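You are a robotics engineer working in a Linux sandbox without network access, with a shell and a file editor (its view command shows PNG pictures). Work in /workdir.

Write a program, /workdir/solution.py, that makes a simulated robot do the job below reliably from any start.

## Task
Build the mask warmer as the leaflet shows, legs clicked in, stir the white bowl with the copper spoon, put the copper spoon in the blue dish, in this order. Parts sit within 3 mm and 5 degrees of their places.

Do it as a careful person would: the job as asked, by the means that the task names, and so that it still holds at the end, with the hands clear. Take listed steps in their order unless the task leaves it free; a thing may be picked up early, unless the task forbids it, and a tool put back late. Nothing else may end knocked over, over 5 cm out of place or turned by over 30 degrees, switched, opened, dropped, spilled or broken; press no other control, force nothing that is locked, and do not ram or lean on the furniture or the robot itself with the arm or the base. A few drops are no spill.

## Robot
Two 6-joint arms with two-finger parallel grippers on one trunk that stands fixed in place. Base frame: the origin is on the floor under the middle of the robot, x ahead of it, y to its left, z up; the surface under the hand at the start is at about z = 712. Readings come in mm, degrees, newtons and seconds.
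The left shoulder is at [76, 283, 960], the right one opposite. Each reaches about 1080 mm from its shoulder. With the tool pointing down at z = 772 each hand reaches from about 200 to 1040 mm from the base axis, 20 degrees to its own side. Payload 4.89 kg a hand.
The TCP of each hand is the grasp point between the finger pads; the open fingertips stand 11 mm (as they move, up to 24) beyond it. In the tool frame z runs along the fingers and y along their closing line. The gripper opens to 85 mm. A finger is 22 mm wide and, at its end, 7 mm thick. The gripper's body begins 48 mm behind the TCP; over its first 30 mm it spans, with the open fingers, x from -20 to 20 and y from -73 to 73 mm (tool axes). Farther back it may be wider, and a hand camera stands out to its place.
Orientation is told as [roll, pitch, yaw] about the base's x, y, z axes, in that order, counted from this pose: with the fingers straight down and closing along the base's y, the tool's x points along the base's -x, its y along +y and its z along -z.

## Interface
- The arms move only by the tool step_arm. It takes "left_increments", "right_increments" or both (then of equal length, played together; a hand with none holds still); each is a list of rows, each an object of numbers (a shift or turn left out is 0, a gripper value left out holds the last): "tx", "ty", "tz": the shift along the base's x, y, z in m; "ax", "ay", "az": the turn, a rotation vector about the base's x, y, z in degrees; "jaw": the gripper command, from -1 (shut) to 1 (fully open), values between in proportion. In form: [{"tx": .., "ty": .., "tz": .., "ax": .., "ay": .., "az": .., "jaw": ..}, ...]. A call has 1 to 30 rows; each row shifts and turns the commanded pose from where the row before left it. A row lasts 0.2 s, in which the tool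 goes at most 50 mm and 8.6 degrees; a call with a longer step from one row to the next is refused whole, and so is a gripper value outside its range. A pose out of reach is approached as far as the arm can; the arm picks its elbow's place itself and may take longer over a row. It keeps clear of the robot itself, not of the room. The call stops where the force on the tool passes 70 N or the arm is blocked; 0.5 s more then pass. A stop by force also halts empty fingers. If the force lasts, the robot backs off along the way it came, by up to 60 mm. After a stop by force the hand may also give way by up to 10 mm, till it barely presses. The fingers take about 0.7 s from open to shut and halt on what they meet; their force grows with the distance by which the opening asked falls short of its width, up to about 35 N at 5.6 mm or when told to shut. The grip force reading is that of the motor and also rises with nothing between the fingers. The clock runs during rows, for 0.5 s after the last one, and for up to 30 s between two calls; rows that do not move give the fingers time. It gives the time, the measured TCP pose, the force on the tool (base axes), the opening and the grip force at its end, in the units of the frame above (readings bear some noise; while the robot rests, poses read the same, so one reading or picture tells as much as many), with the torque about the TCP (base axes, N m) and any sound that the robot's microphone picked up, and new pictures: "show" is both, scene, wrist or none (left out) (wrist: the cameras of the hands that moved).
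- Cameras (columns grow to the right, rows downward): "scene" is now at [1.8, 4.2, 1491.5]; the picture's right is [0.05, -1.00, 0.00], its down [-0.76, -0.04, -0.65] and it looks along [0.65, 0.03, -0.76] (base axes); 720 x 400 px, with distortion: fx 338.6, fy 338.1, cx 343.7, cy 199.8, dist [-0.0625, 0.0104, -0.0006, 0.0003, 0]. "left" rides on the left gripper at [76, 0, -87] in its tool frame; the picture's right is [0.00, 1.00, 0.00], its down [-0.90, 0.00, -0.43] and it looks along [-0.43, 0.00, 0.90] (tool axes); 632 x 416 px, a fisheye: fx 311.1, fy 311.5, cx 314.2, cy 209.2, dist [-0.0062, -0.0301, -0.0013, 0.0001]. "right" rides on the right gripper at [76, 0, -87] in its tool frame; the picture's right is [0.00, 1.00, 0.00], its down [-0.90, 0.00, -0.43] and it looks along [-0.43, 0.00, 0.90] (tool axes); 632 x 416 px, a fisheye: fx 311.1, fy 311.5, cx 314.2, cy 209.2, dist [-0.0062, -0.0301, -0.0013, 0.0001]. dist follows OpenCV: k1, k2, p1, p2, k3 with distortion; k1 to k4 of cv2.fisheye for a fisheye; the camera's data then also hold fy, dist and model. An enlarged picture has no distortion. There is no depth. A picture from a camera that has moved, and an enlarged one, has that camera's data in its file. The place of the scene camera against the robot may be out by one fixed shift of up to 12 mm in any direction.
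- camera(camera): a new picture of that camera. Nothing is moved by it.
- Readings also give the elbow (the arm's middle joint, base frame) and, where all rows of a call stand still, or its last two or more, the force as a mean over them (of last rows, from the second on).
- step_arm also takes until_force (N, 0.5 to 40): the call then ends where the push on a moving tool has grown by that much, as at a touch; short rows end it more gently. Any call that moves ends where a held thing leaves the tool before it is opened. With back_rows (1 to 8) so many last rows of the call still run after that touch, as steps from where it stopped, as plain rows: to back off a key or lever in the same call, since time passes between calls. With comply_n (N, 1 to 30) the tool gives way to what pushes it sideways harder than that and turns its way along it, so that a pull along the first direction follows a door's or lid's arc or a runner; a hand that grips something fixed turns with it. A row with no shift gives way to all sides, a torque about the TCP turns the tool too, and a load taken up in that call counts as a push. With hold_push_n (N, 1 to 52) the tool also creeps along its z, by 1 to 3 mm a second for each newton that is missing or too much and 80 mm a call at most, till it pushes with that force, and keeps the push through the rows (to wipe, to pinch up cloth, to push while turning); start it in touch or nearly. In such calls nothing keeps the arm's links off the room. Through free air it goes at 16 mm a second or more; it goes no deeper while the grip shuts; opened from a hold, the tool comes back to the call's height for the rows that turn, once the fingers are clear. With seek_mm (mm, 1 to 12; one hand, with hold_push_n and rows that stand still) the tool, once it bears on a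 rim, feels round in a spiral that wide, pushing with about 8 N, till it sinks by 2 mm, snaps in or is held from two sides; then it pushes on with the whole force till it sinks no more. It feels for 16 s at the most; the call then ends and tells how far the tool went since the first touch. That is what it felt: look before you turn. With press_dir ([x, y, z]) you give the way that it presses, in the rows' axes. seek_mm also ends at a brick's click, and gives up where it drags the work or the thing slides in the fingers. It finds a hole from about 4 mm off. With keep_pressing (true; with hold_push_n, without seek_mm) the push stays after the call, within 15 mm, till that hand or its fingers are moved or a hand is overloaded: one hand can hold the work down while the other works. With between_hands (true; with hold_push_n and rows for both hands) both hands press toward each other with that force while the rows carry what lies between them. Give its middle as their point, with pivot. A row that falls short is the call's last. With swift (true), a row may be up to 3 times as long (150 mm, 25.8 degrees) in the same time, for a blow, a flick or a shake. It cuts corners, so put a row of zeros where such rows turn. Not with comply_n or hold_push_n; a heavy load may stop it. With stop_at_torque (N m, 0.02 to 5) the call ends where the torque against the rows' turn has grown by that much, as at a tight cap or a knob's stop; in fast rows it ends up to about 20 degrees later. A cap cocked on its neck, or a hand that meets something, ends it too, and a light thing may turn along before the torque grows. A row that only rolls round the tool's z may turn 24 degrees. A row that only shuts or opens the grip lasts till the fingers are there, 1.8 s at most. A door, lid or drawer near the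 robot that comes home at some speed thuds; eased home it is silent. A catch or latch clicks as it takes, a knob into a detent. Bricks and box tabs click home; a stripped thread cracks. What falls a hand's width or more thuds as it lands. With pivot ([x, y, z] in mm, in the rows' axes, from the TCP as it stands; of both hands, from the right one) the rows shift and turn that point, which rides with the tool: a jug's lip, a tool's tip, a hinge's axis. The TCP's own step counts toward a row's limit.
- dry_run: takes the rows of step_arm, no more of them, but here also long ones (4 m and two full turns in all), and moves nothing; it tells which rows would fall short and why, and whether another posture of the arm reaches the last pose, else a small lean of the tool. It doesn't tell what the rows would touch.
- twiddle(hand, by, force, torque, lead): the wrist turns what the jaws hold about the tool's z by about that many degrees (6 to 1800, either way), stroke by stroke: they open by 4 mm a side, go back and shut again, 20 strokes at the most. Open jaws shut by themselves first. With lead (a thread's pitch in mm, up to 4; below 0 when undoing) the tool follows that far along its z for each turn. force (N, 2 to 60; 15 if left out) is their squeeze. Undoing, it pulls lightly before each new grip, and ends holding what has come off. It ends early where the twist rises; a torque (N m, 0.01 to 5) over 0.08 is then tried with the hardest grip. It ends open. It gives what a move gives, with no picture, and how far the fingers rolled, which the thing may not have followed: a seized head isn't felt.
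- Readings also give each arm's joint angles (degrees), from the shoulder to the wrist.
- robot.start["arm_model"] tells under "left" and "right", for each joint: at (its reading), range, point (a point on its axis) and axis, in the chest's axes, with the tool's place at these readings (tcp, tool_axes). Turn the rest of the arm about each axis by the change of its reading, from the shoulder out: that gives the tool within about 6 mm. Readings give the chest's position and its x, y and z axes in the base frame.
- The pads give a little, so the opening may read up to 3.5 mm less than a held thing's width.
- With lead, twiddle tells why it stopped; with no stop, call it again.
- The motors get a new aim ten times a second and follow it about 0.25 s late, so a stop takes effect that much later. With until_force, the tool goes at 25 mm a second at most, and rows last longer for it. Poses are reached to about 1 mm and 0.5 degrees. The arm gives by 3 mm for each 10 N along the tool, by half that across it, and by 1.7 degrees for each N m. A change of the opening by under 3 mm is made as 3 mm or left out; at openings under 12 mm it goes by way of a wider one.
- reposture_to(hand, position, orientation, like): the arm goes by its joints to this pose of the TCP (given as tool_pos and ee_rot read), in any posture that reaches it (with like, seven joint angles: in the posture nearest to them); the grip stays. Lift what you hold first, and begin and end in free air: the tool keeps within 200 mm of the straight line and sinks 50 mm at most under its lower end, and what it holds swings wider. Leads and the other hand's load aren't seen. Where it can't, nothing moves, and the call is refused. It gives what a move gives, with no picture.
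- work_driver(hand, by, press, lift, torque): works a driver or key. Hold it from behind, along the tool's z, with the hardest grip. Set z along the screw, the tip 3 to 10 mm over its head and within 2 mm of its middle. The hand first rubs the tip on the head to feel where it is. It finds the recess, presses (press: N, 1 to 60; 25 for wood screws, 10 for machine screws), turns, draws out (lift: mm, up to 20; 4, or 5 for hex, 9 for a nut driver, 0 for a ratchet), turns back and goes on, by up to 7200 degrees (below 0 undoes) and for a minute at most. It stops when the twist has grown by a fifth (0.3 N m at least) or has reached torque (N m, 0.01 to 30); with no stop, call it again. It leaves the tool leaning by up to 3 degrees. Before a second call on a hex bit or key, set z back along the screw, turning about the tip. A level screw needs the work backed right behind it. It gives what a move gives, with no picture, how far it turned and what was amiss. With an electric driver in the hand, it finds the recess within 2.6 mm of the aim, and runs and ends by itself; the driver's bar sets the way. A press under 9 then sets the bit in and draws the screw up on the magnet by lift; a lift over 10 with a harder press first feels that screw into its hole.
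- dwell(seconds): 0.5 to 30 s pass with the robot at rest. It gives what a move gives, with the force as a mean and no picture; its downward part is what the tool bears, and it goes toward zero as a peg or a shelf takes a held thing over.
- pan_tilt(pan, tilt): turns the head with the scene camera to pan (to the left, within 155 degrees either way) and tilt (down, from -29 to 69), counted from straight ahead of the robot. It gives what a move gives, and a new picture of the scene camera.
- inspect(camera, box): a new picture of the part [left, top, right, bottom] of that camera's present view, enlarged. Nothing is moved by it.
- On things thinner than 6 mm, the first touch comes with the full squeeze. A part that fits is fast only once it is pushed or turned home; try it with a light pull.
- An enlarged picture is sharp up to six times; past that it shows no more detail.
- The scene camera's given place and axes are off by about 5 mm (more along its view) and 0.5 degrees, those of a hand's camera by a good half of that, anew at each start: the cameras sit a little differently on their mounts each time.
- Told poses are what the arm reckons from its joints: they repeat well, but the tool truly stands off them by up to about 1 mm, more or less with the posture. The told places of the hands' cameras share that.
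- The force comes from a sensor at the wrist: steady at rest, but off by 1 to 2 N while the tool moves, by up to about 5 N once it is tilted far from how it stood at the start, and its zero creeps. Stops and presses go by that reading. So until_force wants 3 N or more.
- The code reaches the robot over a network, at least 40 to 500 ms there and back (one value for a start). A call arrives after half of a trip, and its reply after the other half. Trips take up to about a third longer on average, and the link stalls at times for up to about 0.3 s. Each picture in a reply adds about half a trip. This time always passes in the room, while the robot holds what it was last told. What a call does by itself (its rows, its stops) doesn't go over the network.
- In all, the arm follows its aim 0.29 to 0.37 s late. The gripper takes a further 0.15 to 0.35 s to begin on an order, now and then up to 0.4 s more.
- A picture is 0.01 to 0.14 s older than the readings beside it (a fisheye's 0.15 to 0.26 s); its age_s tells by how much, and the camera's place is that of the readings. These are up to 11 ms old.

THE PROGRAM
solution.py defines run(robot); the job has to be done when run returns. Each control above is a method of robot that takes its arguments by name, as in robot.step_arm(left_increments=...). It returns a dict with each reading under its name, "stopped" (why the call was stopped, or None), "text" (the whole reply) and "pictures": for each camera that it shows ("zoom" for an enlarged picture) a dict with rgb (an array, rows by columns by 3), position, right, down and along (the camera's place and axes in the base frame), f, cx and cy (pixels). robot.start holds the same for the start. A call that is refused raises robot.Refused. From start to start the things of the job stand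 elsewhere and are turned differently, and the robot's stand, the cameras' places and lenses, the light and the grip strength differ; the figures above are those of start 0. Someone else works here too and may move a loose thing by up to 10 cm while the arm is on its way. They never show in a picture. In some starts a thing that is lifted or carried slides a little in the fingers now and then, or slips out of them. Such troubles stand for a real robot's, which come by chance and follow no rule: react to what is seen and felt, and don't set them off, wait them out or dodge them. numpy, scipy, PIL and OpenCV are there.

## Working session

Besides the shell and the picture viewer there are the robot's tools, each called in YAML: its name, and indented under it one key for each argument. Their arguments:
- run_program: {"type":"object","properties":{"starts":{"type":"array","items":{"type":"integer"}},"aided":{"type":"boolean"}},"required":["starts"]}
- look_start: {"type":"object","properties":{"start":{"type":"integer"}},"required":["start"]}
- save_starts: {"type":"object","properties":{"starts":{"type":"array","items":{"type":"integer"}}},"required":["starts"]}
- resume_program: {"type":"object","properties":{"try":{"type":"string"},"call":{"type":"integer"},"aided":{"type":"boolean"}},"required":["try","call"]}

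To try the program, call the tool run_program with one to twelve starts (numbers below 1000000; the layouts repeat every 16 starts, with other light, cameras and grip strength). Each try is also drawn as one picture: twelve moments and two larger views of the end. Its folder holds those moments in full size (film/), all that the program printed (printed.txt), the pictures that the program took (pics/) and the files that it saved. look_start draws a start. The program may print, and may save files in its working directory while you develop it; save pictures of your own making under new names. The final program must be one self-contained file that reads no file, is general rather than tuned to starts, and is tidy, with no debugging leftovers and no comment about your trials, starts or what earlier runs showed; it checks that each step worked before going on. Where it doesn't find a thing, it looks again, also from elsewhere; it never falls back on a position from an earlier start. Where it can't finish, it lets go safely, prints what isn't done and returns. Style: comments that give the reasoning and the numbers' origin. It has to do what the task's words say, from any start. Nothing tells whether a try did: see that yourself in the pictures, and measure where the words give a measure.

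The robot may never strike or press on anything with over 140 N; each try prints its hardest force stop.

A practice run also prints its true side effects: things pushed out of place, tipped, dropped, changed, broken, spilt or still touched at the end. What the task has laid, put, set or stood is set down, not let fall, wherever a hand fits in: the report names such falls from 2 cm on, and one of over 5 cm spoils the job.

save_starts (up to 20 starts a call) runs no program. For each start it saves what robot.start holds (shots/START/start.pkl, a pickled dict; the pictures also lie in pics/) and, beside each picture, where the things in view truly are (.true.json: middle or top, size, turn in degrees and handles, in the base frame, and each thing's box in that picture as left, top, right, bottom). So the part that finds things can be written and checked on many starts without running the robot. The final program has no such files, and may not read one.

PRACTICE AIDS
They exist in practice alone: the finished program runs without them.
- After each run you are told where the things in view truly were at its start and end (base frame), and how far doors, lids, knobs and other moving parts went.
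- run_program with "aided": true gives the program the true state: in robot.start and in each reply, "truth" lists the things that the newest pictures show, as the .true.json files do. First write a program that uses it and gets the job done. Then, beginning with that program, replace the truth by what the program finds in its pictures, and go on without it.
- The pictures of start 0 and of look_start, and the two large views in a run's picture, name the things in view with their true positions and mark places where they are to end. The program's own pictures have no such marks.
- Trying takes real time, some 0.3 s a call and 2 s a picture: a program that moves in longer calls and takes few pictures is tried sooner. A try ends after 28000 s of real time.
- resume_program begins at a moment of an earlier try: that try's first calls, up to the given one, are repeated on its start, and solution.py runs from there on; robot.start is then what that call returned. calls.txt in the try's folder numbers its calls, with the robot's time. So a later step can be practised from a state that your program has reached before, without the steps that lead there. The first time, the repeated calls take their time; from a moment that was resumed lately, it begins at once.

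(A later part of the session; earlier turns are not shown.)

View /tmp/a.png

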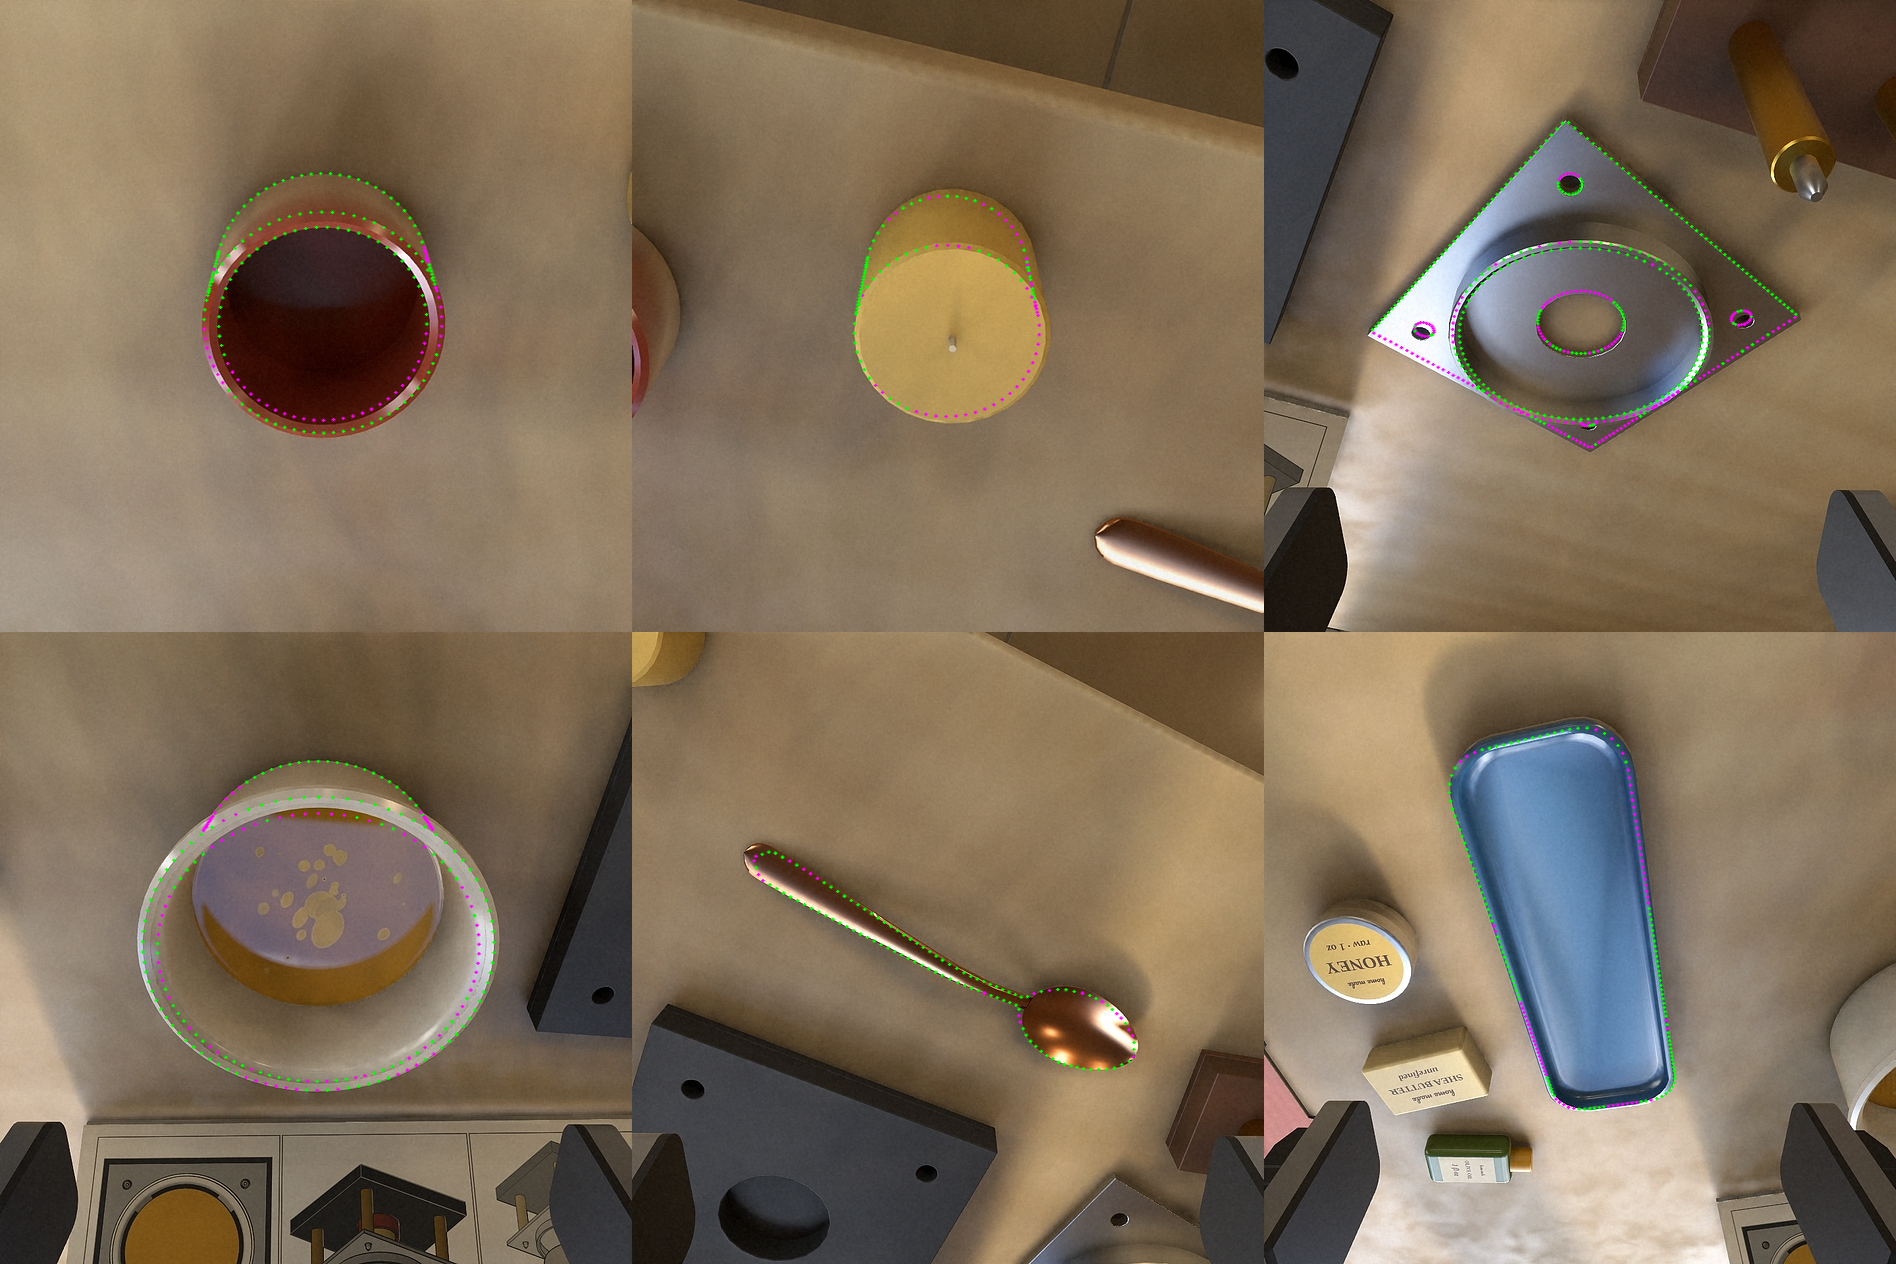

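```bash
cd /workdir; ls; ls dev; cat dev/p1_geom.py
```

```text
dev
pics
runs
shots
solution.py
start0
e1.py
e2.py
e3.py
e4.py
fixes.pkl
kin.py
layouts.json
lib0.py
mont.py
p1_geom.py
p2_shapes.py
p3_vision.py
util.py
vt.py
import itertools

import cv2
import numpy as np
from scipy.optimize import least_squares
from scipy.spatial.transform import Rotation


# ------------------------------------------------------------------ poses
# A pose is a 4x4 matrix, in mm, in the base frame unless it is said otherwise.

UP = np.array([0.0, 0.0, 1.0])
inv = np.linalg.inv
norm = np.linalg.norm


def turn(vector):
    """Rotation matrix of a rotation vector in degrees."""
    return Rotation.from_rotvec(np.asarray(vector, float), degrees=True).as_matrix()


def turn_vector(R):
    return Rotation.from_matrix(R[:3, :3]).as_rotvec(degrees=True)


def pose(place=(0, 0, 0), R=np.eye(3)):
    T = np.eye(4)
    T[:3, :3], T[:3, 3] = R, place
    return T


def flat(x, y, z, yaw=0.0):
    return pose((x, y, z), turn(yaw * UP))


def raised(T, height):
    return pose(height * UP) @ T


def nudged(T, d):
    """T shifted by d[:3] and turned about its own origin by d[3:] (degrees)."""
    return pose(T[:3, 3] + d[:3], turn(d[3:]) @ T[:3, :3])


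def apply(T, points):
    return np.asarray(points, float) @ T[:3, :3].T + T[:3, 3]


def heading(vector):
    return np.degrees(np.arctan2(vector[1], vector[0]))


def tilt(T):
    """Angle between a part's own up and the vertical."""
    return np.degrees(np.arccos(np.clip(T[2, 2], -1, 1)))


def apart(A, B):
    """Level distance between two poses."""
    return norm(A[:2, 3] - B[:2, 3])


def wrap(angle, period=360):
    return (angle + period / 2) % period - period / 2
```

```bash
cd /workdir/dev; cat p2_shapes.py; cat p3_vision.py
```

```text
# ------------------------------------------------------------------ shapes
# The parts are found by their edges, which hold up under any light. Each shape has its
# origin in the middle of its underside. The sizes were measured in enlarged pictures.

def line(*corners, step=3.0):
    """Points along a chain of corners, each with its direction."""
    rows = []
    for a, b in itertools.pairwise(np.array(corners, float)):
        count = max(1, round(norm(b - a) / step))
        share = (np.arange(count)[:, None] + 0.5) / count
        rows.append(np.hstack([a + share * (b - a), np.tile((b - a) / norm(b - a), (count, 1))]))
    return np.vstack(rows)


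def circle(radius, z, x=0.0, y=0.0):
    a = np.linspace(0, 2 * np.pi, int(np.clip(3 * radius, 20, 90)), endpoint=False)
    c, s = np.cos(a), np.sin(a)
    return np.column_stack([x + radius * c, y + radius * s, z + 0 * a, -s, c, 0 * a])


def oblong(x, y, z, corner=0.0):
    """A rectangle of these half sizes with rounded corners."""
    angles = np.radians(np.linspace(0, 90, 5 if corner else 1))
    ring = [(sx * (x - corner) + corner * np.cos(a + k * np.pi / 2),
             sy * (y - corner) + corner * np.sin(a + k * np.pi / 2), z)
            for k, (sx, sy) in enumerate([(1, 1), (-1, 1), (-1, -1), (1, -1)]) for a in angles]
    return line(*ring, ring[0])


class Box:
    def __init__(self, low, high):
        self.low, self.high = np.minimum(low, high), np.maximum(low, high)

    def crossed(self, start, way):
        a, b = (self.low - start) / way, (self.high - start) / way
        enter, leave = np.minimum(a, b).max(1), np.maximum(a, b).min(1)
        return np.maximum(enter, 0) < np.minimum(leave, 1)


class Tube:
    """An upright tube, solid if its inner radius is 0."""

    def __init__(self, inner, outer, low, high):
        self.inner, self.outer, self.low, self.high = inner, outer, low, high

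    def crossed(self, start, way):
        ends = np.clip((np.array([[self.low], [self.high]]) - start[:, 2]) / way[:, 2], 0, 1)
        first, last = ends.min(0), ends.max(0)
        nearest = -(start[:, :2] * way[:, :2]).sum(1) / (way[:, :2] ** 2).sum(1)
        radii = [norm(start[:, :2] + t[:, None] * way[:, :2], axis=1)
                 for t in (first, last, np.clip(nearest, first, last))]
        return (first < last) & (radii[2] < self.outer) & (np.maximum(*radii[:2]) >= self.inner)


class Shape:
    """edges: points with directions. solids: what hides edges. walls: round walls, whose outline
    depends on the viewpoint, as (radius, z) below and above. period: the turn after which it
    looks the same (0 if round). colour: a test, and points where it should hold."""

    def __init__(self, name, edges, solids=(), walls=(), period=0, colour=None, patch=None):
        self.name, self.edges = name, np.vstack(edges)
        self.solids, self.walls, self.period = solids, walls, period
        self.colour, self.patch = colour, patch
        self.radius = norm(self.edges[:, :2], axis=1).max()
        self.height = self.edges[:, 2].max()

    def outline(self, T, eye):
        """The edges as seen from the point eye, in the shape's own frame."""
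        eye = apply(inv(T), eye)
        rows = [self.edges]
        for (r0, z0), (r1, z1) in self.walls:
            slope = (r1 - r0) / (z1 - z0)
            reach = (r0 + slope * (eye[2] - z0)) / max(norm(eye[:2]), 1e-6)
            if abs(reach) < 1:
                for side in (-1, 1):
                    a = np.arctan2(eye[1], eye[0]) + side * np.arccos(reach)
                    out = np.array([np.cos(a), np.sin(a), 0])
                    rows.append(line(r0 * out + z0 * UP, r1 * out + z1 * UP, step=2.0))
        return np.vstack(rows)


def disc(inner, outer, z):
    return np.vstack([circle(r, z)[::3, :3] for r in np.linspace(inner, outer, 3)])


def is_red(hue, saturation, light):
    return (abs(wrap(hue - 2)) < 17) & (saturation > 0.45)


def is_yellow(hue, saturation, light):
    return (abs(hue - 46) < 12) & (saturation > 0.36) & (light > 0.85)


def is_blue(hue, saturation, light):
    return (abs(hue - 212) < 25) & (saturation > 0.2)


def is_dark(hue, saturation, light):
    return light < 0.7


def is_copper(hue, saturation, light):
    return (abs(hue - 20) < 13) & (saturation > 0.5)


SOCKETS = [(x, y) for x in (-52, 52) for y in (-52, 52)]
SLOTS = [(x, 0) for x in (-75, -25, 25, 75)]
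BASE = Shape("base", [oblong(75, 75, 20), circle(25, 20)] + [circle(4.5, 20, *s) for s in SOCKETS],
             [Box((-74, -74, 0), (74, 74, 19.5))], period=90,
             colour=is_dark, patch=disc(35, 65, 20))
BLOCK = Shape("leg block", [oblong(100, 25, 20)], [Box((-99, -24, 0), (99, 24, 19.5))], period=180,
              colour=is_dark, patch=oblong(92, 18, 20)[::2, :3])
CUP = Shape("cup", [circle(24, 30), circle(21, 30), circle(24, 0)], [Tube(21.5, 23.5, 0, 29.5)],
            [((24, 0), (24, 30))], colour=is_red, patch=disc(17, 22, 30))
CANDLE = Shape("candle", [circle(18.7, 35.5), circle(18.7, 0)], [Tube(0, 18.3, 0, 35)],
               [((18.7, 0), (18.7, 35))], colour=is_yellow, patch=disc(5, 14, 36))
LEG = Shape("leg", [circle(7, 77), circle(7, 11)], [Tube(0, 6.7, 11, 76.5), Tube(0, 3.2, 77, 89)],
            [((7, 11), (7, 77))])
PLATE = Shape("plate", [oblong(70, 70, 4), circle(20, 4), circle(57, 18), circle(54, 18)]
              + [circle(4.5, 4, *s) for s in SOCKETS],
              [Box((-69, -69, 0), (69, 69, 3.5)), Tube(54.5, 56.5, 4, 17.5)], period=90)
BOWL = Shape("bowl", [circle(61, 63), circle(56, 63), circle(52, 1)],
             [Tube(0, 51.5, 0, 30), Tube(52, 55, 30, 58), Tube(56.5, 60.5, 58, 62.5)],
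             [((52, 2), (58, 58))])
DISH = Shape("dish", [oblong(107, 37, 13, 18)], [Box((-100, -30, 0), (100, 30, 3))], period=180,
             colour=is_blue, patch=oblong(80, 15, 5)[::2, :3])
# One side of the spoon, from the end of its handle to the tip of its bowl: x, half width, z.
SPOON_SIDE = np.array([
    (-87.5, 0, 2), (-82, 6, 3), (-70, 6.3, 5), (-40, 4.8, 10), (-5, 2.8, 15), (5, 2.3, 15), (32, 2, 8),
    (35, 7, 8), (43, 13, 8), (53, 16, 8), (62, 16.3, 8), (73, 13.5, 8), (82, 8.5, 8), (87.5, 0, 8)])
SPOON = Shape("spoon", [line(*SPOON_SIDE), line(*SPOON_SIDE * (1, -1, 1))], period=360,
              colour=is_copper, patch=np.vstack([line((-75, 0, 4), (0, 0, 15))[:, :3],
                                                 disc(4, 11, 6) + (60, 0, 0)]))


def fingertip(gap):
    """How far the fingertips stand beyond the TCP: the linkage swings them on an arc."""
    return np.interp(gap, [0, 14, 25, 37, 48, 60, 85], [23.9, 24.4, 24.0, 22.8, 21.2, 18.8, 11.1])


def hand_solids(gap):
    """The gripper in the tool frame, a little oversize, for masking it in its camera's pictures."""
    tip, half = fingertip(gap), gap / 2
    solids = [Box((-40, -48, -120), (40, 48, -62))]
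    for s in (-1, 1):
        solids += [Box((-13, s * (half - 0.7), tip - 40), (13, s * (half + 10), tip + 2)),
                   Box((-11, s * half, tip - 40), (11, s * (half + 17), tip - 5)),
                   Box((-21, s * (half - 1), tip - 60), (21, s * (half + 24), tip - 38)),
                   Box((-21, s * 5, -85), (21, s * 76, tip - 56))]
    return solids


# ------------------------------------------------------------------ pictures

class View:
    """A picture with its camera. blockers: (pose, solids) of what rides with that camera."""

    def __init__(self, picture, blockers=()):
        self.picture, self.blockers = picture, list(blockers)
        self.rgb = np.asarray(picture["rgb"], np.float32)
        axes = np.column_stack([picture[k] for k in ("right", "down", "along")])
        self.camera = pose(picture["position"], axes)
        # In logarithms an edge is as strong in shade as in the sun; the 20 keeps the grain down.
        self.logs = np.log(cv2.GaussianBlur(self.rgb, (0, 0), 0.8) + 20)

    def project(self, points):
        c = self.picture
        x, y, z = np.moveaxis(apply(inv(self.camera), points), -1, 0)
        if c.get("model") == "fisheye":
            r = np.hypot(x, y) + 1e-9
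            a = np.arctan2(r, z)
            scale = np.where(a < 1.05, a * np.polyval([*c["dist"][::-1], 1], a * a), 9) / r
        else:
            scale = 1 / np.maximum(z, 1e-3)
            if c.get("model") == "radial":
                # Only for aiming enlargements, so the tiny tangential terms are left out.
                scale = scale * np.polyval([c["dist"][1], c["dist"][0], 1], (x * x + y * y) * scale ** 2)
        return np.stack([c["f"] * x * scale + c["cx"], c.get("fy", c["f"]) * y * scale + c["cy"]], -1)

    def inside(self, pixels, border=3):
        return ((pixels >= border) & (pixels < np.array(self.rgb.shape[1::-1]) - border)).all(-1)

    def sees(self, points, blockers=()):
        """Which points are in the picture and not behind one of the solids."""
        eye = self.camera[:3, 3]
        seen = self.inside(self.project(points))
        starts = points + 0.8 * (eye - points) / norm(eye - points, axis=1, keepdims=True)
        for T, solids in [*self.blockers, *blockers]:
            start = apply(inv(T), starts)
            way = apply(inv(T), eye) - start + 1e-7
            for solid in solids:
                seen &= ~solid.crossed(start, way)
        return seen

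    def pixel(self, point):
        """The size of a pixel at that point, in mm."""
        return norm(point - self.camera[:3, 3]) / self.picture["f"]

    def hues(self, pixels):
        """Hue, saturation, and brightness against the picture's middle one, at these pixels."""
        hsv = cv2.cvtColor(sample(self.rgb, pixels), cv2.COLOR_RGB2HSV)
        return hsv[..., 0], hsv[..., 1], hsv[..., 2] / np.median(self.rgb[::4, ::4].max(2))


def sample(image, pixels):
    return cv2.remap(image, np.clip(pixels, -9, 9999).astype(np.float32), None, cv2.INTER_LINEAR,
                     borderMode=cv2.BORDER_REPLICATE)


def edge_matches(view, shape, T, window, others=()):
    """For each visible edge point of the shape at T, the picture's edge within window mm of it.
    Gives the points (shape frame), the edges' pixels, their normals, and whether one was found."""
    rows = shape.outline(T, view.camera[:3, 3])
    rows = rows[view.sees(apply(T, rows[:, :3]), [(T, shape.solids), *others])]
    if not len(rows):
        return np.zeros((0, 3)), np.zeros((0, 2)), np.zeros((0, 2)), np.zeros(0, bool)
    pixels = view.project(apply(T, rows[:, :3]))
    along = view.project(apply(T, rows[:, :3] + 0.1 * rows[:, 3:])) - pixels
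    along /= norm(along, axis=1, keepdims=True) + 1e-12
    normal = along[:, ::-1] * (1, -1)
    span = max(2.0, window / view.pixel(T[:3, 3]))
    offsets = np.arange(-np.ceil(span) - 2, np.ceil(span) + 2.1, 0.5)
    across = pixels[:, None] + offsets[:, None] * normal[:, None]
    profile = np.mean([sample(view.logs, across + k * along[:, None]) for k in (-1.5, 0, 1.5)], 0)
    slope = norm(profile[:, 2:] - profile[:, :-2], axis=2)
    before, here, after, offsets = slope[:, :-2], slope[:, 1:-1], slope[:, 2:], offsets[2:-2]
    # The table's grain and soft shadows stay under 0.02 a pixel. Of several edges a strong,
    # near one is taken.
    peak = (here >= before) & (here > after) & (here > 0.02) & (abs(offsets) <= span)
    merit = peak * np.sqrt(here) * np.exp(-(offsets / span) ** 2)
    index = np.arange(len(rows)), merit.argmax(1)
    curve = np.minimum(before[index] - 2 * here[index] + after[index], -1e-9)
    offset = offsets[index[1]] + np.clip(0.25 * (before[index] - after[index]) / curve, -0.5, 0.5)
    return rows[:, :3], pixels + offset[:, None] * normal, normal, merit.max(1) > 0


def misses(view, T, matches):
    """How far, in pixels, the shape at T lies from the edges that were matched."""
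    points, edges, normal, found = matches
    return ((view.project(apply(T, points[found])) - edges[found]) * normal[found]).sum(1)


def agreement(view, shape, T, others=()):
    """The share of the shape's visible edge points that lie on an edge, and their number."""
    matches = edge_matches(view, shape, T, 1.0, others)
    close = abs(misses(view, T, matches)) < max(1.2, 0.5 / view.pixel(T[:3, 3]))
    return close.sum() / max(1, len(matches[0])), len(matches[0])


def fit(views, shape, T, freedom, others=(), windows=(4, 2, 1, 1)):
    """Draws the shape from T onto the pictures' edges. freedom holds the ways in which it may
    move, one a row, each as long as such a move is likely to be."""
    freedom = np.array(freedom, float)
    x = np.zeros(len(freedom))
    for window in windows:
        matches = [edge_matches(v, shape, nudged(T, x @ freedom), window, others) for v in views]
        scales = [max(0.6, window / 4 / v.pixel(T[:3, 3])) for v in views]

        def residuals(x):
            moved = nudged(T, x @ freedom)
            return np.concatenate([misses(v, moved, m) / s for v, m, s in zip(views, matches, scales)] + [x])

        x = least_squares(residuals, x, loss="cauchy", max_nfev=25).x
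    return nudged(T, x @ freedom)


def on_table(shape, shift=10.0):
    """The freedom of a thing that stands: it slides, and turns unless it is round."""
    return np.diag([shift, shift, 0, 0, 0, 6])[[0, 1, 5] if shape.period else [0, 1]]


def colour_share(view, shape, T, others=()):
    if shape.colour is None:
        return 1.0
    points = apply(T, shape.patch)
    points = points[view.sees(points, others)]
    return shape.colour(*view.hues(view.project(points)[None])).mean() if len(points) else 0.0


def search(view, shape, centre, reach, cell, count=4):
    """The likeliest poses of a shape that stands at the height of centre, within reach of it.
    The picture is redrawn as a plan at each height where the shape has edges, and the edges of
    the plan are matched against the shape's, at every place and turn."""
    rim = int(shape.radius / cell) + 2
    ticks = np.arange(-int(reach / cell) - rim, int(reach / cell) + rim + 1) * cell
    grid = np.stack([*np.meshgrid(ticks, ticks), np.zeros((len(ticks),) * 2)], -1) + centre
    rows = shape.edges[(shape.edges[:, 2] > 1.5)]
    levels = np.round(rows[:, 2] / 4)
    smooth = cv2.GaussianBlur(view.logs, (0, 0), max(0.3, 0.35 * cell / view.pixel(centre)))
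    plans = {}
    for level in np.unique(levels):
        pixels = view.project(grid + rows[levels == level, 2].mean() * UP)
        dy, dx = np.gradient(sample(smooth, pixels), axis=(0, 1))
        # Directions as doubled angles, so that light-to-dark and dark-to-light count alike;
        # the strength levels off, so that a faint whole outline beats a bright piece of one.
        weight = view.inside(pixels) / ((dx * dx + dy * dy).sum(2) + 0.04 ** 2)
        plans[level] = [cv2.GaussianBlur(np.float32(weight * part.sum(2)), (0, 0), 0.8)
                        for part in (dx * dx - dy * dy, 2 * dx * dy)]
    if shape.colour:
        pixels = view.project(grid + shape.patch[:, 2].mean() * UP)
        tinted = np.float32(shape.colour(*view.hues(pixels)) & view.inside(pixels))

    def match(plan, points, values):
        stamp = np.zeros((2 * rim + 1,) * 2, np.float32)
        cells = np.round(points[:, :2] / cell).astype(int) + rim
        np.add.at(stamp, (cells[:, 1], cells[:, 0]), values)
        return cv2.matchTemplate(plan, stamp, cv2.TM_CCORR)

    yaws = np.arange(0, shape.period or 1, np.degrees(2 * cell / shape.radius) if shape.period else 1)
    best, best_yaw = -np.inf, 0.0
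    for yaw in yaws:
        R = turn(yaw * UP)
        doubled = 2 * (np.arctan2(rows[:, 4], rows[:, 3]) + np.radians(yaw + 90))
        score = sum(match(plan, rows[levels == level, :3] @ R.T, wave(doubled[levels == level]) / len(rows))
                    for level, pair in plans.items() for plan, wave in zip(pair, (np.cos, np.sin)))
        if shape.colour:
            score = score * (0.3 + 0.7 * match(tinted, shape.patch @ R.T, 1 / len(shape.patch)))
        best, best_yaw = np.maximum(score, best), np.where(score > best, yaw, best_yaw)
    places = grid[rim:-rim, rim:-rim]
    found = []
    for _ in range(count):
        index = np.unravel_index(best.argmax(), best.shape)
        found.append((float(best[index]), flat(*places[index], best_yaw[index])))
        best[norm(places - places[index], axis=2) < 12] = -np.inf
    return found
```

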